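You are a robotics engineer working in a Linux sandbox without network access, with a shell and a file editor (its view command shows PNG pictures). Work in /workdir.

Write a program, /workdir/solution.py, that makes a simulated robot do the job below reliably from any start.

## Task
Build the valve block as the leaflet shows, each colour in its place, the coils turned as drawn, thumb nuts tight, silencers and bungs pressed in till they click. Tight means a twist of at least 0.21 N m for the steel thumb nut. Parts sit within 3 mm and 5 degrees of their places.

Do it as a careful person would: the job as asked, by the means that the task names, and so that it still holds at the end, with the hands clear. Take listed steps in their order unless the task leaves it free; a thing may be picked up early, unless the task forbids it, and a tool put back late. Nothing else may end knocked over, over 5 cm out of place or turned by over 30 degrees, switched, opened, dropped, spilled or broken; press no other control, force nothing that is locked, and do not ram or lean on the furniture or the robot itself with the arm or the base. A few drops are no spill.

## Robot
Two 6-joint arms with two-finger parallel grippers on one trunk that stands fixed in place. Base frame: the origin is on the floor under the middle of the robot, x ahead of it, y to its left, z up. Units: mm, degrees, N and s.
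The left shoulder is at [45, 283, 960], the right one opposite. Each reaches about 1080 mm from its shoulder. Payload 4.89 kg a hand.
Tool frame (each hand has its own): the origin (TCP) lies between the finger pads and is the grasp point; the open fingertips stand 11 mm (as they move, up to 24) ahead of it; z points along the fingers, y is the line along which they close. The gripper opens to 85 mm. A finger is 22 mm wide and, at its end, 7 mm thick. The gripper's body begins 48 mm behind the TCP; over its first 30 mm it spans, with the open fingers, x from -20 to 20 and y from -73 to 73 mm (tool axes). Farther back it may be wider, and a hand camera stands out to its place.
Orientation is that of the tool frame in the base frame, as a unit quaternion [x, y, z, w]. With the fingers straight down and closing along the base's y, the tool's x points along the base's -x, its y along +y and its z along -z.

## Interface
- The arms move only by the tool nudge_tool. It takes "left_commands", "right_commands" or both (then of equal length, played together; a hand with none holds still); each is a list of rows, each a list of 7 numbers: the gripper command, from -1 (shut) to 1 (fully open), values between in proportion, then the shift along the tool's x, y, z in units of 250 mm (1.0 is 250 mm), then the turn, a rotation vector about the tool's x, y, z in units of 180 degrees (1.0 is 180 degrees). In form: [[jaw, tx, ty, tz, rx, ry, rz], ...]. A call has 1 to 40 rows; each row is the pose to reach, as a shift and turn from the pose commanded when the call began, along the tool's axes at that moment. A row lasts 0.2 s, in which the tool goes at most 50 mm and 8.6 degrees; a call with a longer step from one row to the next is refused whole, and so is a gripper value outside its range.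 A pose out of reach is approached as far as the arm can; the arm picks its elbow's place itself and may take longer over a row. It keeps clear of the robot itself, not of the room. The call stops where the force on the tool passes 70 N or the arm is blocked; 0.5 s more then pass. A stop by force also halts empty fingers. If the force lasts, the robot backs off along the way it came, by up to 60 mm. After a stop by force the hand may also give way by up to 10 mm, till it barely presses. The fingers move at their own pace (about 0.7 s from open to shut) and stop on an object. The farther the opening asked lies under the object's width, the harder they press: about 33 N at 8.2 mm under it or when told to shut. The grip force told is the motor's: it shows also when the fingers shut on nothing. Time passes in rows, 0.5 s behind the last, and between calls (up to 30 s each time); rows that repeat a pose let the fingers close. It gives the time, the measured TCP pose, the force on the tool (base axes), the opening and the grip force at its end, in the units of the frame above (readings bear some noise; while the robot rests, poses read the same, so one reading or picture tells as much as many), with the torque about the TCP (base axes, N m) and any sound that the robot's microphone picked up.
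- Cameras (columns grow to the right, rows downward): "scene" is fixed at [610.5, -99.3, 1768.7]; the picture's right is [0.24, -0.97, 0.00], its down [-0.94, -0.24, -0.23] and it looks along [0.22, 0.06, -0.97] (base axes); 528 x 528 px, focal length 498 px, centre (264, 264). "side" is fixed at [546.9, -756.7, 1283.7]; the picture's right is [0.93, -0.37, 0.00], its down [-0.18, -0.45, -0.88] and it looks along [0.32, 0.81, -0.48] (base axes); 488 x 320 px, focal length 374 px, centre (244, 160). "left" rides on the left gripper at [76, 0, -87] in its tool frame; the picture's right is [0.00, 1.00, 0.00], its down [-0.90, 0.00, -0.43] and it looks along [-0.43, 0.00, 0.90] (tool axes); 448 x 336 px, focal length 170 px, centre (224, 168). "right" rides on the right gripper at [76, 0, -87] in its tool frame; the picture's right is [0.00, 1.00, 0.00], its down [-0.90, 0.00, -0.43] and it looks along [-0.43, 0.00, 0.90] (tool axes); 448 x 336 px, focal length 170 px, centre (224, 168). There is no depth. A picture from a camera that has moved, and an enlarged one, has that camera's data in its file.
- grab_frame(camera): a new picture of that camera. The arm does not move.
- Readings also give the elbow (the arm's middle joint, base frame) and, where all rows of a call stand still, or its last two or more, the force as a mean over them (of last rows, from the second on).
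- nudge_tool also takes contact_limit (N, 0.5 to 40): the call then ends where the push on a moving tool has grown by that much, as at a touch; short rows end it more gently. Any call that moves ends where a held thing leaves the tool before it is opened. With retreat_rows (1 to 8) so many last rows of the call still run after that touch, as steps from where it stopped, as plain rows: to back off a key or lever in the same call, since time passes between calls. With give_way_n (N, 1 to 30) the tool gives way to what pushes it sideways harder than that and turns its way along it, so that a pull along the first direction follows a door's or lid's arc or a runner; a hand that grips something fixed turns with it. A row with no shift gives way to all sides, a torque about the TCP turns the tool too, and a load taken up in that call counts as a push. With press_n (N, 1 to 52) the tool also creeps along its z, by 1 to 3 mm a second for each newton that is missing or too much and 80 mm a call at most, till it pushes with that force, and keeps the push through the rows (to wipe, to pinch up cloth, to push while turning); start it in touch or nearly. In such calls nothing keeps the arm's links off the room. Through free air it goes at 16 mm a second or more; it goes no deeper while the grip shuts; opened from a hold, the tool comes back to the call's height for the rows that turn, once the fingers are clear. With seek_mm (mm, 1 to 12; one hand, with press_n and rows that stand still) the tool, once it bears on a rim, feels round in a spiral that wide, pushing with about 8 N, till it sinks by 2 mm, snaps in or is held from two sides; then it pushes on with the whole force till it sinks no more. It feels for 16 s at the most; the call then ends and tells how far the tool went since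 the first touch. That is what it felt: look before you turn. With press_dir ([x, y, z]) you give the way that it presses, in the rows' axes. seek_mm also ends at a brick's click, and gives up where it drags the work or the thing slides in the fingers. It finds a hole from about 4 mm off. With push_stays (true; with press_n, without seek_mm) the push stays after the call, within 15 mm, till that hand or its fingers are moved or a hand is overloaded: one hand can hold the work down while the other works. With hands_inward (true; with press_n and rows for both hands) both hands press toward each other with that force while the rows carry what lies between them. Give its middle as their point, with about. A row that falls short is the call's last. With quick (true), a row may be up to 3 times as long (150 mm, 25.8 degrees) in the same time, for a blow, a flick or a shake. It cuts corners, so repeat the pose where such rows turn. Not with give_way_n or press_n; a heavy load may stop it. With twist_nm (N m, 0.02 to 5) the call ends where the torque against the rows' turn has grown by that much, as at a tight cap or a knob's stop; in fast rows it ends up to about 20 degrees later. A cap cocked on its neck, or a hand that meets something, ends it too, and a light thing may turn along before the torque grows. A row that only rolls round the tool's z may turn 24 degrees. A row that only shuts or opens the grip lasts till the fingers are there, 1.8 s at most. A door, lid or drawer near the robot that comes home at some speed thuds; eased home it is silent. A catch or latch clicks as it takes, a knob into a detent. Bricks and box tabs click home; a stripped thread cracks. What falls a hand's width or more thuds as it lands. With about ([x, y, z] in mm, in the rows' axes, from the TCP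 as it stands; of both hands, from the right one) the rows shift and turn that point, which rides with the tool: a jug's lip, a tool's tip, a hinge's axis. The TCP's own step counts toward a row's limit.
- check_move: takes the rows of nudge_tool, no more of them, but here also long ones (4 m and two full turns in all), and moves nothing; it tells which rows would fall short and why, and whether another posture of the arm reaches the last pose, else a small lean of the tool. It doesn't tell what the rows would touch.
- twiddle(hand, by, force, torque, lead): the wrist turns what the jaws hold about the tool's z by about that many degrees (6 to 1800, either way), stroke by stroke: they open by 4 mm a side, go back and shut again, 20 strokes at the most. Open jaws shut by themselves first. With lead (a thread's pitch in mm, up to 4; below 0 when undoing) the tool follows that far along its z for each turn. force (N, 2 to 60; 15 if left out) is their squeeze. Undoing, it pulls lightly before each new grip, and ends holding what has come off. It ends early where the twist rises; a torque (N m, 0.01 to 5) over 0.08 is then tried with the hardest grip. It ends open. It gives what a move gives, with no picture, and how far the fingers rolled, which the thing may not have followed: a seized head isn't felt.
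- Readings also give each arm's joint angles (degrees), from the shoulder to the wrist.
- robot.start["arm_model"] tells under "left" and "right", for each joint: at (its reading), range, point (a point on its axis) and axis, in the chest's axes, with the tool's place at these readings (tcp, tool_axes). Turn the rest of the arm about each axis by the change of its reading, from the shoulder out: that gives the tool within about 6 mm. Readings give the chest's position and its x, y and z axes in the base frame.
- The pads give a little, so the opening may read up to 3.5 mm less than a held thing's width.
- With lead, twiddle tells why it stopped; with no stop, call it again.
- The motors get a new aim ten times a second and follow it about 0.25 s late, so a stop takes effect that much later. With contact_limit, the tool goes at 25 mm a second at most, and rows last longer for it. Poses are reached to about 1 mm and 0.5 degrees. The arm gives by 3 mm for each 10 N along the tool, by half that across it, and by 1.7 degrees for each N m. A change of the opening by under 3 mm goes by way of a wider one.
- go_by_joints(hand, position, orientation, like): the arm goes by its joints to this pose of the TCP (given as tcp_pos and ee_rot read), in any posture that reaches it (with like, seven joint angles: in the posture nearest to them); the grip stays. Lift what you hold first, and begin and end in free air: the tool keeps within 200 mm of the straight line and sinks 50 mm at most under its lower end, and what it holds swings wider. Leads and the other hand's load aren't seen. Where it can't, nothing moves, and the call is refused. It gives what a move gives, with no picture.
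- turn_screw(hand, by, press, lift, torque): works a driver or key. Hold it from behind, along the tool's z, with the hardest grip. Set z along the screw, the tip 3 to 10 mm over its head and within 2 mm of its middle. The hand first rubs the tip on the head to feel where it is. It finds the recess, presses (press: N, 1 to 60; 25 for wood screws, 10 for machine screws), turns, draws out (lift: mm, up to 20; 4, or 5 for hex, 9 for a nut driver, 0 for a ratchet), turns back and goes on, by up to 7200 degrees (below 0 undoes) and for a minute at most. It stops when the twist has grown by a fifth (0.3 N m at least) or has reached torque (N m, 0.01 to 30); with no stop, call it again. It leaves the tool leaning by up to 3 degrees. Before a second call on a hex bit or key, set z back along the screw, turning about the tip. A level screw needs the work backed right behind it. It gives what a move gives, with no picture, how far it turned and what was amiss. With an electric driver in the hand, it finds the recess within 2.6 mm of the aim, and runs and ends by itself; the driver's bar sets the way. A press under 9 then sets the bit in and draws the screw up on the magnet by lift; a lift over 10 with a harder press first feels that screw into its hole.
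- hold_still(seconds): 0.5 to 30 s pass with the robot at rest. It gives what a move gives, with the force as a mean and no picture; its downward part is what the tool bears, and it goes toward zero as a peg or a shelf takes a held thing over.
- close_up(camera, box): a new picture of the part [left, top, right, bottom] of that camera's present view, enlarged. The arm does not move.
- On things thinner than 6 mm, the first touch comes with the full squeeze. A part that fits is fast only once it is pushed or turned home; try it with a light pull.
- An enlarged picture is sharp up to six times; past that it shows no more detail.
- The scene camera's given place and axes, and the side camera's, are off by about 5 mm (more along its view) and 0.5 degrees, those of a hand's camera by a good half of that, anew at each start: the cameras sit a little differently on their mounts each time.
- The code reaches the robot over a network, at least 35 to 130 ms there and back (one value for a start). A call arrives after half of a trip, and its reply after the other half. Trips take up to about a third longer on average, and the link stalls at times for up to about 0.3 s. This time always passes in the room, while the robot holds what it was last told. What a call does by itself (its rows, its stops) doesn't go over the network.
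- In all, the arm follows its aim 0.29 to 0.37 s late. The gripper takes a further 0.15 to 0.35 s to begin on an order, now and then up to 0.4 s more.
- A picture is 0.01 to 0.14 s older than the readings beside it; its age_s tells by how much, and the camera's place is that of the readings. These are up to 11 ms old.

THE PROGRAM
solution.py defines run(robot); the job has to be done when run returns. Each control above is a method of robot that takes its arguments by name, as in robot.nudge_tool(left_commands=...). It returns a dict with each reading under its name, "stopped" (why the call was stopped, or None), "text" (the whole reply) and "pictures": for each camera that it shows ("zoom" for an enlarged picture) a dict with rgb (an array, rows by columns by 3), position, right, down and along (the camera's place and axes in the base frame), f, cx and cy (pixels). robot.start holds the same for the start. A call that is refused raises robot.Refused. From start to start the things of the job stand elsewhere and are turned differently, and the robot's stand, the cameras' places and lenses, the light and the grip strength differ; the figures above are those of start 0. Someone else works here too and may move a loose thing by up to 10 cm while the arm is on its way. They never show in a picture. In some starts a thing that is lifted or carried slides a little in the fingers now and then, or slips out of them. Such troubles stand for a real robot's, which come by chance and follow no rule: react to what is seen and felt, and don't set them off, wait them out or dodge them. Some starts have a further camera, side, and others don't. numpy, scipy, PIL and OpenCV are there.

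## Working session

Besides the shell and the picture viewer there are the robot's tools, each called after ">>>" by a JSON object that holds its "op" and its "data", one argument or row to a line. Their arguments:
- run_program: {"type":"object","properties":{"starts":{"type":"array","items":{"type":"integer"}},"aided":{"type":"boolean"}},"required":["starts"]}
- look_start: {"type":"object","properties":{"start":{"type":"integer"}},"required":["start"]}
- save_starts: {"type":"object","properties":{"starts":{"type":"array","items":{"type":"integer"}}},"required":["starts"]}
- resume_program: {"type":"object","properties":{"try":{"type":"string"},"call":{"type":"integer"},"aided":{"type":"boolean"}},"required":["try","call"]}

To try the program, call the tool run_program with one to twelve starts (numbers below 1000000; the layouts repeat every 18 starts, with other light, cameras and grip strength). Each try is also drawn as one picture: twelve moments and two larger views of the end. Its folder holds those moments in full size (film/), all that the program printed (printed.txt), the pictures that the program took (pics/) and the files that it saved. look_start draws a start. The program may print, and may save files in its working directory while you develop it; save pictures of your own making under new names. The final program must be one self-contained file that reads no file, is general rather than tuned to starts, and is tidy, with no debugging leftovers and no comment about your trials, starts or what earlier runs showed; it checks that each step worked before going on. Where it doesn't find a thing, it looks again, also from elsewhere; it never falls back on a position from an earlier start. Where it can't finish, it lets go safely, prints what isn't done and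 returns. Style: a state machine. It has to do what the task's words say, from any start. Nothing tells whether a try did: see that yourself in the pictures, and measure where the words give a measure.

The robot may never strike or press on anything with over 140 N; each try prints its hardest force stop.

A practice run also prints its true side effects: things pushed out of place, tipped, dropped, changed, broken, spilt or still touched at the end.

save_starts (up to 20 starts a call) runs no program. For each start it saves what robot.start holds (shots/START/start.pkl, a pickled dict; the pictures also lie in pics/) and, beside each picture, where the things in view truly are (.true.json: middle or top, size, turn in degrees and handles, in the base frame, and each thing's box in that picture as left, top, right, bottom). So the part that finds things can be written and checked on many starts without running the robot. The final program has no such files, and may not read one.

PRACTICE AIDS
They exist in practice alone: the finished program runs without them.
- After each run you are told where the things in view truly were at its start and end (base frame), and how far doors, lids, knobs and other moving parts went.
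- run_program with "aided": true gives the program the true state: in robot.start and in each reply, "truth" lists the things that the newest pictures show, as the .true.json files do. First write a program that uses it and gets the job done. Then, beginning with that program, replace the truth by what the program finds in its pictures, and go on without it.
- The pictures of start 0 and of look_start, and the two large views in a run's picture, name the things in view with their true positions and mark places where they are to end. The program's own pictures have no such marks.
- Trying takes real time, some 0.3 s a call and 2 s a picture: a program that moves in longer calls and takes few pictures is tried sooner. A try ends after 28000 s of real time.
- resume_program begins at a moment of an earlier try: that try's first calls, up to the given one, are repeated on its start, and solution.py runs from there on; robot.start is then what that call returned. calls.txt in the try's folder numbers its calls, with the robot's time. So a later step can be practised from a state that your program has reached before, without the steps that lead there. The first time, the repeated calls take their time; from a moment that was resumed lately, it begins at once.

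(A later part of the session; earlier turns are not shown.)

```bash
cd /workdir; cat src/d_robot.py src/e_cell.py
```

```text
# ----------------------------------------------------------------------------
# The robot
# ----------------------------------------------------------------------------


class Camera:
    def __init__(self, robot, name):
        self.robot, self.name = robot, name
        self.frame = robot.grab_frame(camera=name)['pictures'][name]
        self.tint = colour_cast(np.asarray(self.frame['rgb']))
        self.correction = np.eye(4)

    def stated(self):
        return stated_pose(self.frame)

    def screens(self):
        return []

    def overview(self):
        data = self.robot.grab_frame(camera=self.name)['pictures'][self.name]
        self.tint = colour_cast(np.asarray(data['rgb']))
        return Picture(data, self.correction, self.tint, self.screens())

    def align_to(self, block):
        """Corrects the camera's pose so that it sees the block where it is."""
        picture = self.close_up(apply(block, BLOCK[0].centre), 340)
        guesses = [block @ shift(x, y) for x in (0, -12, 12) for y in (0, -12, 12)]
        seen, share = best_fit(picture, BLOCK, guesses, (10, 10, 10, 0, 0, 1), (10, 7, 4, 2, 1.5))
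        if share > 0.5:
            self.correction = inverse(picture.stated) @ block @ inverse(seen) @ picture.pose

    def close_up(self, point, span):
        """A picture that is `span` mm high at this point."""
        size = np.array(np.shape(self.frame['rgb'])[1::-1])
        local = apply(inverse(self.stated() @ self.correction), point)
        scale = self.frame['f'] / max(local[2], 20)
        extent = size * np.clip(span * scale / size[1], 1 / 6, 1)
        corner = np.clip(local[:2] * scale + (size - extent) / 2, 0, size - extent)
        reply = self.robot.close_up(camera=self.name, box=np.r_[corner, np.minimum(corner + extent, size)].tolist())
        return Picture(reply['pictures']['zoom'], self.correction, self.tint, self.screens())


class HandCamera(Camera):
    MOUNT = shift(76, 0, -87) @ turn(y=-25.5) @ turn(z=90)

    def __init__(self, arm):
        super().__init__(arm.robot, arm.name)
        self.arm = arm

    def stated(self):
        return self.arm.pose @ self.MOUNT

    def screens(self):
        return [(gripper_shape(self.arm.width), self.arm.pose)]


FINGERS_DOWN = turn(y=180)
UPPER_ARM, FOREARM, WRIST_ASIDE, WRIST_AHEAD, HAND_LENGTH = 425.0, 392.0, 134.0, 100.0, 242.0
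FULL_STRETCH, LINK_RADIUS = 815.0, 46.0
ROW_MM, ROW_DEGREES = 45.0, 8.0


def steps_between(start, goal, step):
    """Poses on the straight way to the goal, at most `step` mm and one row's turn apart."""
    change = inverse(start) @ goal
    six = np.r_[change[:3, 3], rotation_vector(change)]
    count = int(max(np.linalg.norm(six[:3]) / step, np.linalg.norm(six[3:]) / ROW_DEGREES)) + 1
    return [start @ twist(six * number / count) for number in range(1, count + 1)]


class Arm:
    """One arm with its gripper and camera. `aim` is the pose that it was last told to take."""

    def __init__(self, robot, name):
        self.robot, self.name = robot, name
        self.side = 1 if name == 'left' else -1
        self.shoulder = np.array([60.0, 420.0 * self.side, 960.0])
        self.home = shift(330, 330 * self.side, 1060) @ FINGERS_DOWN
        self.reading = robot.hold_still(seconds=0.5)
        self.aim = self.pose
        self.opening = min(self.width, FULL_OPENING)
        self.camera = HandCamera(self)
        self.block = None
        self.heard_click = False

    @property
    def pose(self):
        pose = shift(*self.reading[self.name + '_tcp_pos'])
        pose[:3, :3] = Rotation.from_quat(self.reading[self.name + '_ee_rot']).as_matrix()
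        return pose

    @property
    def width(self):
        return float(self.reading[self.name + '_grip_width'])

    @property
    def at_home(self):
        return np.linalg.norm(self.pose[:3, 3] - self.home[:3, 3]) < 10

    def posture(self, pose):
        """Heading, the forearm's end (out and up from the shoulder), and the wrist's pitch, lean and roll."""
        wrist = apply(pose, (0, 0, -HAND_LENGTH)) - self.shoulder
        out = np.sqrt(max(wrist[0] ** 2 + wrist[1] ** 2 - WRIST_ASIDE ** 2, 1.0))
        heading = np.degrees(np.arctan2(wrist[1], wrist[0]) + self.side * np.arctan2(WRIST_ASIDE, out))
        pitch, lean, roll = Rotation.from_matrix((turn(z=-heading) @ pose @ FINGERS_DOWN)[:3, :3]).as_euler('YXZ', degrees=True)
        end = np.array([out, 0, wrist[2]]) - apply(turn(y=pitch), (WRIST_AHEAD, 0, 0))
        return np.array([heading, end[0], end[2], pitch, lean, roll])

    def pose_at(self, posture):
        heading, out, up, pitch, lean, roll = posture
        return (shift(*self.shoulder) @ turn(z=heading) @ shift(out, -self.side * WRIST_ASIDE, up) @ turn(y=pitch)
                @ shift(x=WRIST_AHEAD) @ turn(x=lean) @ shift(z=-HAND_LENGTH) @ turn(z=roll) @ FINGERS_DOWN)

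    def within_reach(self, pose):
        """The pose, drawn in towards the shoulder if it lies beyond the arm's length."""
        posture = self.posture(pose)
        posture[1] = min(posture[1], np.sqrt(FULL_STRETCH ** 2 - posture[2] ** 2) - 0.01)
        return self.pose_at(posture)

    def strain(self, pose):
        """How awkward the pose is for this arm; inf if it is out of reach."""
        _, out, up, pitch, lean, roll = self.posture(pose)
        stretch = np.hypot(out, up)
        if not (stretch < FULL_STRETCH and out > 120 and -75 < pitch < 40 and abs(lean) < 55 and abs(roll) < 165):
            return np.inf
        return float(np.maximum(0, [(stretch - 785) / 15, (220 - out) / 60, (abs(roll) - 110) / 40, pitch / 40]).sum())

    def links(self, pose):
        """Centres of balls that enclose the wrist and the forearm."""
        heading, out, up = self.posture(pose)[:3]
        stretch = np.hypot(out, up)
        bend = np.arccos(np.clip((stretch ** 2 + UPPER_ARM ** 2 - FOREARM ** 2) / (2 * stretch * UPPER_ARM), -1, 1))
        elbow = apply(turn(y=-np.degrees(np.arctan2(up, out) + bend)), (UPPER_ARM, 0, 0))
        elbow, end, outer, inner = apply(shift(*self.shoulder) @ turn(z=heading),
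                                         [elbow] + [(out, self.side * aside, up) for aside in (-7, 15, -WRIST_ASIDE - 15)])
        flange, wrist = apply(pose, [(0, 0, -175), (0, 0, -HAND_LENGTH)])
        return np.vstack([np.linspace(*ends) for ends in ((elbow, end, 12), (outer, inner, 7), (inner, wrist, 4), (wrist, flange, 4))])

    def _rows(self, poses, **options):
        changes = [inverse(self.aim) @ pose for pose in poses]
        rows = [np.r_[2 * self.opening / FULL_OPENING - 1, change[:3, 3] / 250, rotation_vector(change) / 180].tolist()
                for change in changes]
        self.reading = self.robot.nudge_tool(**{self.name + '_commands': rows}, **options)
        self.aim = poses[-1]
        sounds = [line for line in self.reading['text'].splitlines() if line.startswith('heard')]
        self.heard_click |= any('snap' in sound or 'click' in sound for sound in sounds)

    def _lose_aim(self, height_only=False):
        self.aim = shift(z=self.pose[2, 3] - self.aim[2, 3]) @ self.aim if height_only else self.pose

    def follow(self, poses):
        """Goes through these poses in free air."""
        for first in range(0, len(poses), 20):
            self._rows(poses[first:first + 20])
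            if self.reading['stopped'] or np.linalg.norm(self.pose[:3, 3] - self.aim[:3, 3]) > 25:
                self._lose_aim()
                raise Setback(f"the {self.name} arm stopped short: {self.reading['stopped'] or 'out of reach'}")

    def land(self, goal):
        """Goes to the goal and ends with short downward rows, which the arm follows most exactly."""
        near, last = shift(z=5) @ goal, [shift(z=2.5) @ goal, goal]
        self.follow(steps_between(self.aim, near, 25) + last)
        if np.linalg.norm(self.pose[:3, 3] - goal[:3, 3]) > 1.6 or angle_between(self.pose, goal) > 0.8:
            self.settle(self.within_reach(near))
            self.follow(last)

    def lift(self, height, gently=15.0):
        """Rises straight up, slowly at first."""
        clear = shift(z=min(height, gently)) @ self.aim
        way = steps_between(self.aim, clear, 5) + steps_between(clear, shift(z=height) @ self.aim, 35)
        self.follow([self.within_reach(pose) for pose in way])

    def feel(self, goal, limit):
        """Sinks towards a goal below till it touches; tells by how much it stayed short."""
        slow = shift(z=min((self.aim[2, 3] - goal[2, 3]) / 2, 30)) @ goal
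        self._rows(steps_between(self.aim, slow, 6) + steps_between(slow, goal, 2.6), contact_limit=limit)
        if self.reading['stopped']:
            self._lose_aim(height_only=True)
        return self.pose[2, 3] - goal[2, 3]

    def press(self, force, **options):
        """Presses straight down, then eases off."""
        down = (-self.aim[2, :3]).tolist()
        self._rows([self.aim] * 6, press_n=force, press_dir=down, **options)
        if force > 4:
            self._rows([self.aim] * 5, press_n=1.5, press_dir=down)
        self._lose_aim(height_only=True)

    def holds_fast(self):
        """Tries what is held with a light pull."""
        self._rows(steps_between(self.aim, shift(z=8) @ self.aim, 1), contact_limit=8)
        fast = bool(self.reading['stopped'])
        if fast:
            self.press(3)
        return fast

    def wait(self):
        self.reading = self.robot.hold_still(seconds=1)

    def grip(self, opening):
        self.opening = min(opening, FULL_OPENING)
        self._rows([self.aim])

    def settle(self, goal):
        """A short move in free air that sets the commanded pose outright, as rows only shift it."""
        self.reading = self.robot.go_by_joints(
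            hand=self.name, position=goal[:3, 3].tolist(), orientation=Rotation.from_matrix(goal[:3, :3]).as_quat().tolist(),
            like=self.reading[self.name + '_joint angles'])
        self.aim = goal

    def screw(self, degrees, torque):
        """Runs the held nut down; tells how far it turned and whether the torque was reached."""
        self.reading = self.robot.twiddle(hand=self.name, by=degrees, torque=torque, lead=THREAD_PITCH)
        self.opening = self.width
        self._lose_aim()
        return self.reading['fingers rolled'], 'rose to the torque' in (self.reading['stopped'] or '')

    def unscrew(self):
        """Takes a nut off again, and keeps hold of it."""
        self.reading = self.robot.twiddle(hand=self.name, by=-1800, force=40, lead=-THREAD_PITCH)
        self.opening = self.width if self.width > 32 else 0
        self._lose_aim()


# ----------------------------------------------------------------------------
# What is known about the bench and the things on it
# ----------------------------------------------------------------------------


@dataclass(eq=False)
class Part:
    kind: Kind
    pose: np.ndarray
    seen: bool = True        # it was there at the last look
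    measured: bool = False   # a hand has looked at it from close by
    tumbled: bool = False    # it fell, and may have turned over

    @property
    def centre(self):
        return apply(self.pose, self.kind.centre)


class Cell:
    MAP_STEP = 5.0

    def __init__(self, block):
        self.block = block
        self.leaflet = self.rack = self.cradle = None
        self.loose, self.fitted = [], []
        self.grid = self.surface = self.room = None
        self.clutter = []

    @property
    def level(self):
        return self.block[2, 3]

    def fixtures(self):
        poses = self.block, self.leaflet, self.rack, self.cradle
        return [(shape, pose) for shape, pose in zip((BLOCK, LEAFLET, RACK, CRADLE), poses) if pose is not None]

    def things(self, but=None, unseen=False):
        return self.fixtures() + [(part.kind.shape, part.pose) for part in self.fitted + self.loose
                                  if part is not but and (part.seen or unseen)]

    def lacks(self, kind):
        known = sum(part.kind is kind and part.seen for part in self.fitted + self.loose)
        return known < sum(needed is kind for needed, _ in BUILD_ORDER)

    def at_hand(self, kind):
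        return [part for part in self.loose if part.kind is kind and part.seen]

    def add(self, sighting):
        """Takes up a sure sighting, in place of a like part that was lost from view."""
        if sighting.sure and self.lacks(sighting.kind):
            lost = [part for part in self.loose if part.kind is sighting.kind and not part.seen]
            part = Part(sighting.kind, sighting.pose, tumbled=tilt_of(sighting.pose) > 45)
            if lost:
                former = min(lost, key=lambda other: apart(other.pose, part.pose))
                part.tumbled |= former.tumbled or tilt_of(former.pose) > 45
                self.loose.remove(former)
            self.loose.append(part)
            if sighting.kind is BAR and self.cradle is None:
                self.cradle = shift(z=-CRADLE_TOP) @ sighting.pose

    def observe(self, picture, centre, reach):
        """Checks the known parts round this point, and looks there for those that are lacking."""
        for part in self.loose:
            others = self.things(but=part)
            if np.linalg.norm((part.centre - centre)[:2]) < reach and picture.shows(part.kind.shape[0], part.pose, others):
                self._recheck(picture, part, others)
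        centre = np.r_[centre[:2], self.level]
        self.find_bar(picture, centre, reach)
        self._find_in_rack(picture, centre, reach)
        for colour in dict.fromkeys(kind.colour for kind in KINDS if kind is not BAR):
            self._find_lying(picture, centre, reach, [kind for kind in KINDS if kind.colour == colour])

    def _recheck(self, picture, part, others):
        if part.kind is not BAR and apply(part.pose, part.kind.corners)[:, 2].min() < self.level + 2.5:
            sighting = identify_lying(picture, [part.kind], part.centre, self.level, others, part.pose)
        else:
            sighting = identify(picture, part.kind, [part.pose], others)
        part.seen = sighting.sure
        if part.seen:
            part.tumbled |= sighting.pose[:3, 2] @ part.pose[:3, 2] < 0.5
            part.pose = sighting.pose

    def find_bar(self, picture, centre, reach):
        if self.lacks(BAR):
            size = np.ptp(BAR.corners, axis=0)
            for slab in find_slabs(picture, BAR.colour, size[:2], centre + (0, 0, CRADLE_TOP), reach, others=self.fixtures()[:2]):
                cradled = self.cradle is None or apart(slab, self.cradle) < 35
                level = self.level + CRADLE_TOP * cradled
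                point = picture.on_level(picture.project(slab[:3, 3]), level + BAR.centre[2])
                self.add(identify(picture, BAR, [lying(BAR, UPRIGHT, yaw_of(slab), point, level)], self.things()))

    def _find_in_rack(self, picture, centre, reach):
        slots = [] if self.rack is None else [self.rack @ shift(x, 0, RACK_TOP - PIN_LENGTH) for x in RACK_SLOTS]
        for slot in slots:
            if apart(slot, shift(*centre)) < reach and not any(part.seen and apart(part.pose, slot) < 15 for part in self.loose):
                self.add(max((identify(picture, kind, [slot], self.things()) for kind in (SILENCER, BUNG)),
                             key=lambda sighting: sighting.score))

    def _find_lying(self, picture, centre, reach, kinds):
        if not any(map(self.lacks, kinds)):
            return
        step = 2.0
        thickness = min(np.ptp(kind.shape[0].corners[:, 0]) for kind in kinds)
        grid = level_grid(centre + (0, 0, thickness / 2), reach, step)
        allowed = self.look_up(self.surface, grid) & (np.linalg.norm((grid - centre)[..., :2], axis=2) < reach)
        for point in seeds(picture, kinds[0].colour, grid, allowed, self.things(), thickness / step):
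            others = self.things()
            if any(map(self.lacks, kinds)) and np.isinf(picture.cover(others, point[None] - picture.eye)[0]):
                self.add(identify_lying(picture, kinds, point, self.level, others))

    def offset_of(self, part, picture):
        """How far the picture shows the part from where it should be, and the share of its edges that it shows."""
        if picture is None:
            return 0.0, 0.0
        kind = part.kind
        pose, share = refine(picture, kind.shape, part.pose, level_spread(kind, part.pose), (3, 2, 1.2, 1), self.things(but=part))
        return misfit(kind, pose, part.pose), share

    def map_bench(self, picture):
        """Notes how far the bench goes, where it is bare, and what else stands on it."""
        self.grid = level_grid(self.block[:3, 3], 800, self.MAP_STEP)
        pixels = picture.project(self.grid)
        bare = ndimage.binary_opening(picture.colour_at('bench', pixels) > 0.5, np.ones((3, 3)))
        wide = cv2.findNonZero(ndimage.binary_opening(bare, np.ones((11, 11))).astype(np.uint8))
        if wide is None:
            raise Setback('the bench is not in view')
        top = cv2.fillConvexPoly(np.zeros(bare.shape, np.uint8), cv2.convexHull(wide), 1) > 0
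        self.surface = top | ~picture.holds(pixels, 10)
        self.room = ndimage.distance_transform_edt(bare & top) * self.MAP_STEP
        known = np.isfinite(picture.cover(self.things(), self.grid.reshape(-1, 3) - picture.eye)).reshape(bare.shape)
        unknown = ndimage.binary_erosion(top, iterations=4) & ~bare & ~ndimage.binary_dilation(known, iterations=4)
        labels, count = ndimage.label(unknown)
        self.clutter = []
        for label in range(1, count + 1):
            points = self.grid[labels == label]
            if len(points) > 150:
                (x, y), (length, width), yaw = cv2.minAreaRect(points[:, :2].astype(np.float32))
                lump = box((-length / 2, length / 2), (-width / 2, width / 2), (0, 60))
                self.clutter.append(([lump], shift(x, y, self.level) @ turn(z=yaw)))

    def look_up(self, chart, points):
        cells = np.clip(np.round((points - self.grid[0, 0]) / self.MAP_STEP).astype(int), 0, len(chart) - 1)
        return chart[cells[..., 1], cells[..., 0]]

    def lookouts(self, reach):
        """Points round which circles of this reach cover the bench, beginning where a part was lost."""
        first = next((part.centre for part in reversed(self.loose) if not part.seen), self.block[:3, 3])
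        points = level_grid(np.r_[first[:2], self.level], 1100, 1.35 * reach).reshape(-1, 3)
        beside = self.look_up(ndimage.distance_transform_edt(~self.surface), points) * self.MAP_STEP
        points = points[(beside < 0.7 * reach) & (np.linalg.norm(points - self.block[:3, 3], axis=1) < 650)]
        return sorted(points, key=lambda point: np.linalg.norm(point - first))

    def free_spots(self, radius, shoulders, count=3):
        """Bare places on the bench, near the block and in easy reach of both arms."""
        points = self.grid[::3, ::3][self.room[::3, ::3] > radius]
        for shape, pose in self.things(unseen=True):
            points = points[shape[0].distance(apply(inverse(pose), points)) > radius]
        far = np.max([np.linalg.norm((points - shoulder)[:, :2], axis=1) for shoulder in shoulders], axis=0)
        spots = []
        for point in points[np.argsort(np.linalg.norm(points - self.block[:3, 3], axis=1) + 2 * np.maximum(far - 860, 0))]:
            if len(spots) < count and all(np.linalg.norm(point - spot) > 110 for spot in spots):
                spots.append(point)
        return spots
```

```bash
cd /workdir; cat src/f_plan.py src/b_models.py
```

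```text
# ----------------------------------------------------------------------------
# Planning grasps, views and ways
# ----------------------------------------------------------------------------

TRAVEL_HEIGHT = STUD_TOP + 20
FINGER_PLAY = 9.0
PUT_DOWN_COST, HOPELESS = 3.0, 40.0


@lru_cache(maxsize=None)
def hand_skin(width):
    return np.vstack([box_skin(spans, 6.0) for spans in gripper_boxes(width)[:-1]]
                     + [box_skin(spans, 10.0) for spans in gripper_boxes(width)[-1:] + HAND_BOXES])


class Grasp:
    """A grip with the hand tilted by `angle` about the line along which the fingers close."""

    def __init__(self, kind, grip, angle):
        self.kind, self.width, self.cost, self.exact = kind, grip.width, grip.cost, grip.exact
        self.frame = shift(*grip.point) @ turn(z=grip.yaw) @ turn(x=grip.lean) @ turn(y=angle) @ FINGERS_DOWN

    def tool(self, depth):
        """The tool's pose on the part, with the fingertips this far past the grip's point."""
        return self.frame @ shift(z=depth - fingertip(self.width))

    @cached_property
    def skin(self):
        half, tip = self.width / 2, fingertip(self.width)
        shut_tips = [(x, side * y, tip) for x in (-11, -4, 4, 11) for y in (half, half + 7) for side in (-1, 1)]
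        return np.vstack([hand_skin(self.width + FINGER_PLAY), shut_tips])

    @cached_property
    def depths(self):
        """The depths, shallowest first, at which the open hand keeps clear of the part itself."""
        part, skin = Obstacles([(self.kind.shape, UPRIGHT)]), hand_skin(self.width + FINGER_PLAY)
        return list(itertools.takewhile(lambda depth: part.clearance(apply(self.tool(depth), skin), 2.5) >= 2.5,
                                        (-1, 0, 1, 2, 3, 4, 5, 6, 7, 9, 11, 14)))


@lru_cache(maxsize=None)
def grasps_of(kind):
    return [Grasp(kind, grip, angle) for grip in kind.grips for angle in np.arange(-180, 180, 7.5)]


def alike(kind, pose):
    """All poses in which the part looks as it does in this one."""
    return [pose @ turn(z=yaw) for yaw in np.arange(0, 360, kind.symmetry or 15)]


def is_above(pose, tool):
    return apart(pose, tool) < 15 and angle_between(pose, tool) < 12


@dataclass(eq=False)
class Hold:
    """A part's pose at one end of a transfer, and how well the hand fits there."""
    cost: float = np.inf
    pose: np.ndarray = None
    depth: float = 0.0


@dataclass(eq=False)
class Transfer:
    cost: float = np.inf
    arm: Arm = None
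    grasp: Grasp = None
    source: np.ndarray = None
    goal: np.ndarray = None
    tool: np.ndarray = None   # the tool's pose in the part's frame
    part: Part = None
    seat: np.ndarray = None   # where the part is bound for; None if it is only moved out of the way
    seats: bool = False       # the goal is that seat, not a place on the bench


class Planner:
    """Plans for the cell as it stands, without the part that is to be moved."""

    def __init__(self, cell, arms, part=None, to_come=()):
        self.cell, self.arms, self.part = cell, arms, part
        self.things = Obstacles([*cell.things(but=part, unseen=True), *to_come], cell.level)
        self.clutter = Obstacles(cell.clutter)
        self.resting = {arm: Obstacles([([box((-70, 260), (-80, 80), (-420, 30))], other.home)]) for arm, other in zip(arms, arms[::-1])}
        self.holds = {}

    def raised(self, tool, body):
        """The pose lifted till what rides with the tool passes over the block."""
        return shift(z=max(0.0, self.cell.level + TRAVEL_HEIGHT - apply(tool, body)[:, 2].min())) @ tool

    def arm_clearance(self, arm, tool):
        centres = arm.links(tool)
        return min(group.clearance(centres, LINK_RADIUS + 30) for group in (self.things, self.resting[arm])) - LINK_RADIUS

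    def clearance(self, arm, tool, body):
        return min(self.arm_clearance(arm, tool),
                   *(group.clearance(apply(tool, body), 30) for group in (self.things, self.resting[arm])))

    def route(self, arm, start, goal, body):
        """Rows from one raised pose to another; where the direct way is not free, the arm draws in."""
        ends = arm.posture(start), arm.posture(goal)
        needed = min(15, self.clearance(arm, start, body) - 2, self.clearance(arm, goal, body) - 2)
        for draw, rise in ((0, 0), (0.25, 0), (0.5, 40), (1, 80), (0.5, 200)):
            stops = [end + (0, draw * (220 - end[1]), rise, 0, 0, 0) for end in ends] if draw else []
            poses = [start]
            for first, last in zip([ends[0], *stops], [*stops, ends[1]]):
                change = np.abs(last - first)
                count = int(max(np.hypot(16 * change[0], np.hypot(*change[1:3])) / 38, change[[0, 3, 4, 5]].sum() / 7.5)) + 1
                for posture in np.linspace(first, last, count + 1)[1:]:
                    poses += steps_between(poses[-1], arm.within_reach(self.raised(arm.pose_at(posture), body)), ROW_MM)
            if all(self.clearance(arm, pose, body) >= needed for pose in poses):
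                return poses[1:]
        raise Setback(f'there is no free way for the {arm.name} arm')

    def views(self, arm, point, distance):
        """Raised tool poses from which the hand's camera looks at the point, with their costs."""
        body = hand_skin(FULL_OPENING)
        for yaw, tilt in itertools.product(range(0, 360, 20), (0, -20, 20, -40)):
            tool = shift(*point) @ turn(z=yaw) @ turn(y=tilt) @ FINGERS_DOWN @ shift(*-apply(HandCamera.MOUNT, (0, 0, distance)))
            tool = self.raised(tool, body)
            cost = arm.strain(tool) + abs(tilt) / 40
            if cost < np.inf and self.clearance(arm, tool, body) > 18:
                yield cost, tool

    def varied_views(self, arm, points, distance):
        """One view of each point, from sides that differ as much as they can."""
        def merit(view):
            return min((angle_between(view[1], tool) for tool in chosen), default=0) / 25 - view[0]

        chosen = []
        for point in points:
            views = list(self.views(arm, point, distance))
            chosen += [max(views, key=merit)[1]] if views else []
        return sorted(chosen, key=lambda tool: arm.posture(tool)[5])

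    def hold(self, arm, grasp, pose):
        key = arm, grasp, pose.tobytes()
        if key not in self.holds:
            self.holds[key] = self._try_hold(arm, grasp, pose)
        return self.holds[key]

    def _try_hold(self, arm, grasp, pose):
        if arm.strain(pose @ grasp.tool(-1)) == np.inf:
            return Hold()
        free = itertools.takewhile(lambda depth: self.things.clearance(apply(pose @ grasp.tool(depth), grasp.skin), 2) >= 2, grasp.depths)
        for depth in reversed(list(free)):
            tool = pose @ grasp.tool(depth)
            above = self.raised(tool, apply(inverse(tool) @ pose, grasp.kind.corners))
            drawn_in = apart(arm.within_reach(above), above)
            strain = arm.strain(tool) + drawn_in / 3 if drawn_in < 8 else np.inf
            room = self.arm_clearance(arm, tool) if strain < np.inf else 0
            if room > 6:
                skin = apply(tool, grasp.skin)
                cramp = (7 - self.things.clearance(skin + (0, 0, 5), 7)) / 2 + (30 - room) / 12
                return Hold(strain + cramp + 4 * (self.clutter.clearance(skin, 5) < 5), pose, depth)
        return Hold()

    def best_hold(self, arm, grasp, choices, budget, at_hand=0.0):
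        """The cheapest of the (cost, pose) choices; `at_hand` is added unless the hand is over it already."""
        best = Hold(budget)
        for cost, pose in sorted(choices, key=lambda choice: choice[0]):
            if cost >= best.cost:
                break
            hold = self.hold(arm, grasp, pose)
            cost += hold.cost
            if cost < best.cost and at_hand and not is_above(arm.aim, pose @ grasp.tool(hold.depth)):
                cost += at_hand
            if cost < best.cost:
                best = Hold(cost, pose, hold.depth)
        return best if best.pose is not None else Hold()

    def connect(self, grasps, sources, goals, easy_tilt):
        """The cheapest transfer from one of the sources to one of the (cost, pose) goals."""
        def tilt_costs(poses, easy):
            _, across, along = np.einsum('pi,gij->jgp', np.array(poses)[:, 2, :3], frames)
            costs = (np.degrees(np.arccos(np.clip(-along, -1, 1))) / easy) ** 2 + 10 * np.abs(across)
            return np.where((np.abs(across) < 0.3) & (along < -0.45), costs, np.inf)

        frames = np.array([grasp.frame[:3, :3] for grasp in grasps])
        goal_costs, goals = zip(*goals)
        pick_costs = tilt_costs(sources, 35) + [[grasp.cost] for grasp in grasps]
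        put_costs = tilt_costs(goals, easy_tilt) + goal_costs
        least = pick_costs.min(axis=1) + put_costs.min(axis=1)
        best = Transfer(HOPELESS)
        for number in np.argsort(least):
            if least[number] >= best.cost:
                break
            grasp = grasps[number]
            for arm in self.arms:
                budget = best.cost - 0.3 * arm.at_home
                pick = self.best_hold(arm, grasp, zip(pick_costs[number], sources), budget - put_costs[number].min(), at_hand=1.5)
                put = self.best_hold(arm, grasp, zip(put_costs[number], goals), budget - pick.cost)
                depth = min(pick.depth, put.depth)
                cost = 0.3 * arm.at_home + pick.cost + put.cost + max(0, 6 - depth) / 6
                if cost < best.cost:
                    best = Transfer(cost, arm, grasp, pick.pose, put.pose, grasp.tool(depth), self.part)
        return best if best.arm else Transfer()

    def to_seat(self, pose, seat):
        kind = self.part.kind
        grasps = [grasp for grasp in grasps_of(kind) if grasp.exact]
        transfer = self.connect(grasps, alike(kind, pose), [(0, goal) for goal in alike(kind, seat)], kind.easy_tilt)
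        transfer.seats = True
        return transfer

    def resting_poses(self, attitudes):
        kind = self.part.kind
        radius = np.linalg.norm((kind.corners - kind.centre)[:, :2], axis=1).max()
        shoulders = [arm.shoulder for arm in self.arms]
        spots = self.cell.free_spots(radius + 45, shoulders) or self.cell.free_spots(radius + 15, shoulders)
        return [pose for spot in spots for attitude in attitudes
                for pose in turned_copies(kind, lying(kind, attitude, 0, spot, self.cell.level))[::2]]

    def to_bench(self, seat, attitudes):
        """A transfer to a free place, from which the part can be taken to its seat (if one is given)."""
        kind, goals = self.part.kind, []
        for pose in self.resting_poses(attitudes):
            onward = 0 if seat is None else self.to_seat(pose, seat).cost
            goals += [(PUT_DOWN_COST + onward, goal) for goal in alike(kind, pose) if onward < np.inf]
        return self.connect(grasps_of(kind), alike(kind, self.part.pose), goals, 45) if goals else Transfer()

    def next_transfer(self, seat):
        """Straight to the seat if that is easy, else to the bench; on its side if it cannot be stood there."""
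        best = Transfer() if seat is None else self.to_seat(self.part.pose, seat)
        attitudes = self.part.kind.attitudes
        if best.cost > PUT_DOWN_COST + 4:
            best = cheapest([best, self.to_bench(seat, attitudes[:1])])
        if not best.arm:
            best = self.to_bench(None, [attitude for attitude in attitudes if 45 < tilt_of(attitude) < 135])
        best.seat = seat
        return best


def cheapest(transfers):
    return min(transfers, key=lambda transfer: transfer.cost, default=Transfer())


def rescue_transfer(cell, arms):
    """Moves a part away from the block while it can, if what is fitted before it would wall it in."""
    steps = BUILD_ORDER[len(cell.fitted):]
    for part in cell.loose:
        if part.seen and BLOCK[0].distance(apply(inverse(cell.block), part.centre)) < 45:
            last = max(number for number, (kind, _) in enumerate(steps) if kind is part.kind)
            to_come = [(kind.shape, cell.block @ seat) for kind, seat in steps[:last]]
            later = Planner(cell, arms, part, to_come).next_transfer(None)
            if later.cost > PUT_DOWN_COST + 5:
                now = Planner(cell, arms, part).next_transfer(None)
                if now.cost < later.cost - 1:
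                    return now
    return None


def choose_transfer(cell, arms, kind, seat):
    """The next transfer on the way to fitting a part of this kind."""
    parts = cell.at_hand(kind)
    transfer = rescue_transfer(cell, arms) or cheapest(Planner(cell, arms, part).next_transfer(seat) for part in parts)
    if not transfer.arm:
        in_the_way = [other for other in cell.loose if other.seen and other not in parts and not other.kind.clicks
                      and any(apart(other.pose, part.pose) < 110 for part in parts)]
        transfer = cheapest(Planner(cell, arms, part).next_transfer(None) for part in in_the_way)
    if not transfer.arm:
        raise Setback(f'no hand can get at the {kind.name}')
    return transfer


# ----------------------------------------------------------------------------
# The product. Block frame: origin on the bench between the two posts, x from
# the leaflet's left to its right, y from the ports towards the posts, z up.
# ----------------------------------------------------------------------------

BENCH_HEIGHT = 740.0
PLATE_TOP, VALVE_TOP, POST_TOP, BAR_TOP, STUD_TOP = 30.0, 60.0, 86.0, 94.0, 107.0
STATIONS = (-69.0, -23.0, 23.0, 69.0)
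POSTS = (-106.0, 106.0)
PORTS, PORT_ROW = (-78.0, -26.0, 26.0, 78.0), -60.0
RACK_SLOTS, RACK_TOP = (-69.0, -23.0, 23.0, 69.0), 16.0
PIN_LENGTH = 12.0
CRADLE_TOP = 14.0
THREAD_PITCH, THREAD_TURNS = 1.25, 6
TIGHT_NM = 0.21

FOOT = (0.4, 1.0, 1.0)
STANDING = (0.0, 1.0, 1.0)
DOMED = (0.0, 1.0, 0.3)
UNSEEN = (0.0, 0.0, 0.0)

BLOCK = ([box((-124, 124), (-78, 24), (0, PLATE_TOP - 0.3), 'grey', (0.3, 0.3, 1)),
          box((-146, 146), (-23, 2), (0, 6), None, UNSEEN)]
         + [rod(x, y, (PLATE_TOP, 38), radius, 'brass', DOMED)
            for x in STATIONS for y, radius in ((-20, 4.4), (6, 3.4))]
         + [hole(x, PORT_ROW, PLATE_TOP - 0.3, 4.8) for x in PORTS]
         + [rod(x, 0, (PLATE_TOP, POST_TOP), 8.9, None, STANDING) for x in POSTS]
         + [rod(x, 0, (POST_TOP, STUD_TOP), 3.9, None, STANDING) for x in POSTS])
RACK = [box((-85, 85), (-16, 16), (0, RACK_TOP), 'grey', FOOT), box((-108, 108), (-12, 12), (0, 4), 'grey', (0, 0, 0.4))]
CRADLE = [box((-58, 58), (-21, 21), (0, 4))] + [box((x - 5, x + 5), (-21, 21), (0, 19)) for x in (-46, 46)]
LEAFLET = [Solid(*([(x, 0, 0), (x, 193, 0), (x, 150, 265)] for x in (-211, 211)), 'grey')]

UPRIGHT = np.eye(4)
BOX_ATTITUDES = (UPRIGHT, turn(y=90), turn(y=-90), turn(x=90), turn(x=-90))


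@dataclass
class Grip:
    """A way to hold a part. The fingers close along the part's y, turned by `yaw` and `lean`."""
    width: float
    point: tuple
    yaw: float = 0.0
    lean: float = 0.0
    cost: float = 0.0
    exact: bool = True       # firm and true enough to fit the part, not just to move it


def rough_grips(outline, height, diagonals=()):
    """Grips from all sides on a cross-section with these corners.

    The part squares itself to the pads, but may be squeezed out of a grip that leans or spans a diagonal.
    """
    rim = np.linspace(outline, np.roll(outline, 1, axis=0), 20).reshape(-1, 2)
    grips = []
    for yaw, lean in itertools.product(range(0, 360, 15), (0, -15, 15)):
        across = rim @ turn(z=yaw)[:2, :2]
        reach = across[np.abs(across[:, 0]) < 13, 1]
        point = apply(turn(z=yaw), (0, (reach.min() + reach.max()) / 2, height))
        cost = 3 + 6 * bool(lean) + 8 * (abs(wrap(yaw, 180)) in diagonals)
        grips.append(Grip(round(np.ptp(reach)), point, yaw, lean, cost, False))
    return grips


@dataclass(eq=False)
class Kind:
    """A sort of part, in a frame at the foot of its axis, turned as it sits on the block."""
    name: str
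    shape: list
    colour: str
    grips: list
    attitudes: tuple         # how it can lie on the bench
    entry: float             # height over its seat at which it first meets its mate
    push: float              # force that seats it
    symmetry: float = 360.0  # the turn about z that leaves it alike; 0 for a round part
    easy_tilt: float = 18.0  # the hand's tilt up to which it is easy to fit
    clicks: bool = False

    def __post_init__(self):
        self.corners = corners_of(self.shape)
        self.centre = self.shape[0].centre
        self.radius = np.linalg.norm(self.corners - self.centre, axis=1).max()
        self.least_width = min(grip.width for grip in self.grips) / 2


def valve_kind(colour):
    shape = [box((-14, 14), (-32, 18), (0, 30), colour, FOOT), rod(0, 0, (30, 67), 5, None, DOMED),
             rod(0, -24, (30, 32.5), 3.3, 'brass'), box((-10, 10), (-32.05, -32), (9, 22), None, UNSEEN)]
    grips = ([Grip(50, (0, -7, 19), yaw) for yaw in (0, 180)] + [Grip(28, (0, -7, 19), yaw, exact=False) for yaw in (90, 270)]
             + rough_grips(shape[1].corners[:, :2], 54))
    return Kind(colour + ' valve', shape, colour, grips, BOX_ATTITUDES, entry=8, push=16)


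VALVES = {colour: valve_kind(colour) for colour in ('red', 'blue', 'green')}
COIL_BORE = [hole(0, 0, 25.9, 6.1, 'dark'), hole(0, 0, 0.1, 6.1, 'dark', -1)]
COIL_ROLLED, COIL_TURNED_OVER = (shift(z=13) @ turn(y=angle) @ shift(z=-13) for angle in (90, 180))
COIL = Kind('coil',
            [box((-12.8, 12.8), (-14.8, 14.8), (0.1, 25.9), 'dark', FOOT), box((-8.5, 8.5), (14.8, 26.5), (4.5, 21.5), 'pale'),
             *COIL_BORE, box((-10, 10), (-14.85, -14.8), (7, 19), None, UNSEEN)],
            'grey',
            [Grip(42, (0, 6, 13), yaw) for yaw in (0, 180)] + [Grip(26, (0, 0, 17), yaw, exact=False) for yaw in (90, 270)]
            + rough_grips([(-13, -15), (13, -15), (13, 15), (9, 15), (9, 27), (-9, 27), (-9, 15), (-13, 15)], 15, (30, 45)),
            BOX_ATTITUDES, entry=38, push=5)
BAR = Kind('clamp bar',
           [box((-121, 121), (-12, 12), (0, 8), 'yellow', FOOT)]
           + [hole(x, 0, 8, 5.9) for x in STATIONS] + [hole(x, 0, 8, 4.8) for x in POSTS],
           'yellow', [Grip(24, (x, 0, 3.2), cost=abs(x) / 12) for x in range(-88, 89, 8)], (UPRIGHT,),
           entry=21, push=8, symmetry=180, easy_tilt=25)
NUT = Kind('thumb nut',
           [rod(0, 0, (4.6, 14.2), 13.8, None, (0.3, 0.6, 0.1)), rod(0, 0, (0.2, 4), 8.8, None, (0.6, 0.3, 0)),
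            hole(0, 0, 14.9, 13.3, 'grey'), hole(0, 0, 14.95, 5.1), hole(0, 0, 4, 13.3, 'grey', -1), hole(0, 0, 0.1, 5.1, None, -1)],
           'grey', [Grip(28, (0, 0, 9.5), lean=lean, cost=abs(lean) / 4, exact=not lean) for lean in (0, -10, 10)],
           (UPRIGHT, turn(x=90), turn(x=180)), entry=13, push=4, symmetry=0, easy_tilt=1)
SILENCER = Kind('silencer',
                [rod(0, 0, (20.7, 40.2), 6.8, 'bronze', STANDING, 5.3), rod(0, 0, (12.3, 20.6), 7.8, 'brass', FOOT),
                 rod(0, 0, (0.8, 12.3), 3.7, 'brass', (0.3, 1, 0))],
                'bronze', [Grip(16, (0, 0, 18.5))], (turn(x=95),), entry=12, push=20, symmetry=0, clicks=True)
BUNG = Kind('bung',
            [rod(0, 0, (12.4, 27.3), 6.8, 'orange', FOOT), rod(0, 0, (0.7, 12.4), 3.8, 'orange', (0.3, 1, 0))],
            'orange', [Grip(14, (0, 0, 21))], (turn(x=90), turn(x=180)), entry=12, push=20, symmetry=0, clicks=True)
KINDS = (*VALVES.values(), BAR, COIL, NUT, SILENCER, BUNG)

BUILD_ORDER = ([(VALVES[colour], shift(x, 0, PLATE_TOP)) for colour, x in zip(('red', 'blue', 'blue', 'green'), STATIONS)]
               + [(COIL, shift(x, 0, VALVE_TOP)) for x in STATIONS]
               + [(BAR, shift(0, 0, POST_TOP))]
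               + [(NUT, shift(x, 0, BAR_TOP)) for x in POSTS]
               + [(kind, shift(PORTS[port], PORT_ROW, PLATE_TOP - PIN_LENGTH))
                  for kind, port in ((SILENCER, 0), (SILENCER, 3), (BUNG, 1), (BUNG, 2))])

# ----------------------------------------------------------------------------
# The gripper, in its tool frame
# ----------------------------------------------------------------------------

FULL_OPENING = 85.0


def fingertip(width):
    """How far the fingertips stand ahead of the TCP at this opening."""
    return float(np.sqrt(57.15 ** 2 - (width / 2 - 4.9) ** 2)) - 32.6


def gripper_boxes(width):
    tip, half = fingertip(width), width / 2
    finger = [((-11, 11), (half, half + 7), (tip - 38, tip)),
              ((-8, 8), (half + 7, half + 13.5), (tip - 42, tip - 5)),
              ((-19.5, 19.5), (half + 1, half + 15), (tip - 72, tip - 38)),
              ((-14, 14), (half + 15, half + 33), (tip - 62, tip - 42))]
    mirrored = [(xs, (-ys[1], -ys[0]), zs) for xs, ys, zs in finger]
    return finger + mirrored + [((-20, 20), (-73, 73), (-95, -48))]


HAND_BOXES = [((36, 102), (-14, 14), (-122, -79)), ((-56, -32), (-14, 14), (-122, -79)), ((-34, 34), (-34, 34), (-180, -90))]


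def gripper_shape(width):
    return [box(*((low - 0.8, high + 0.8) for low, high in spans)) for spans in gripper_boxes(width)]


def box_skin(spans, spacing):
    """Points spread over a box's faces."""
    axes = [np.linspace(low, high, int((high - low) // spacing) + 2) for low, high in spans]
    grid = np.stack(np.meshgrid(*axes, indexing='ij'), axis=-1)
    outer = np.ones(grid.shape[:3], bool)
    outer[1:-1, 1:-1, 1:-1] = False
    return grid[outer]
```

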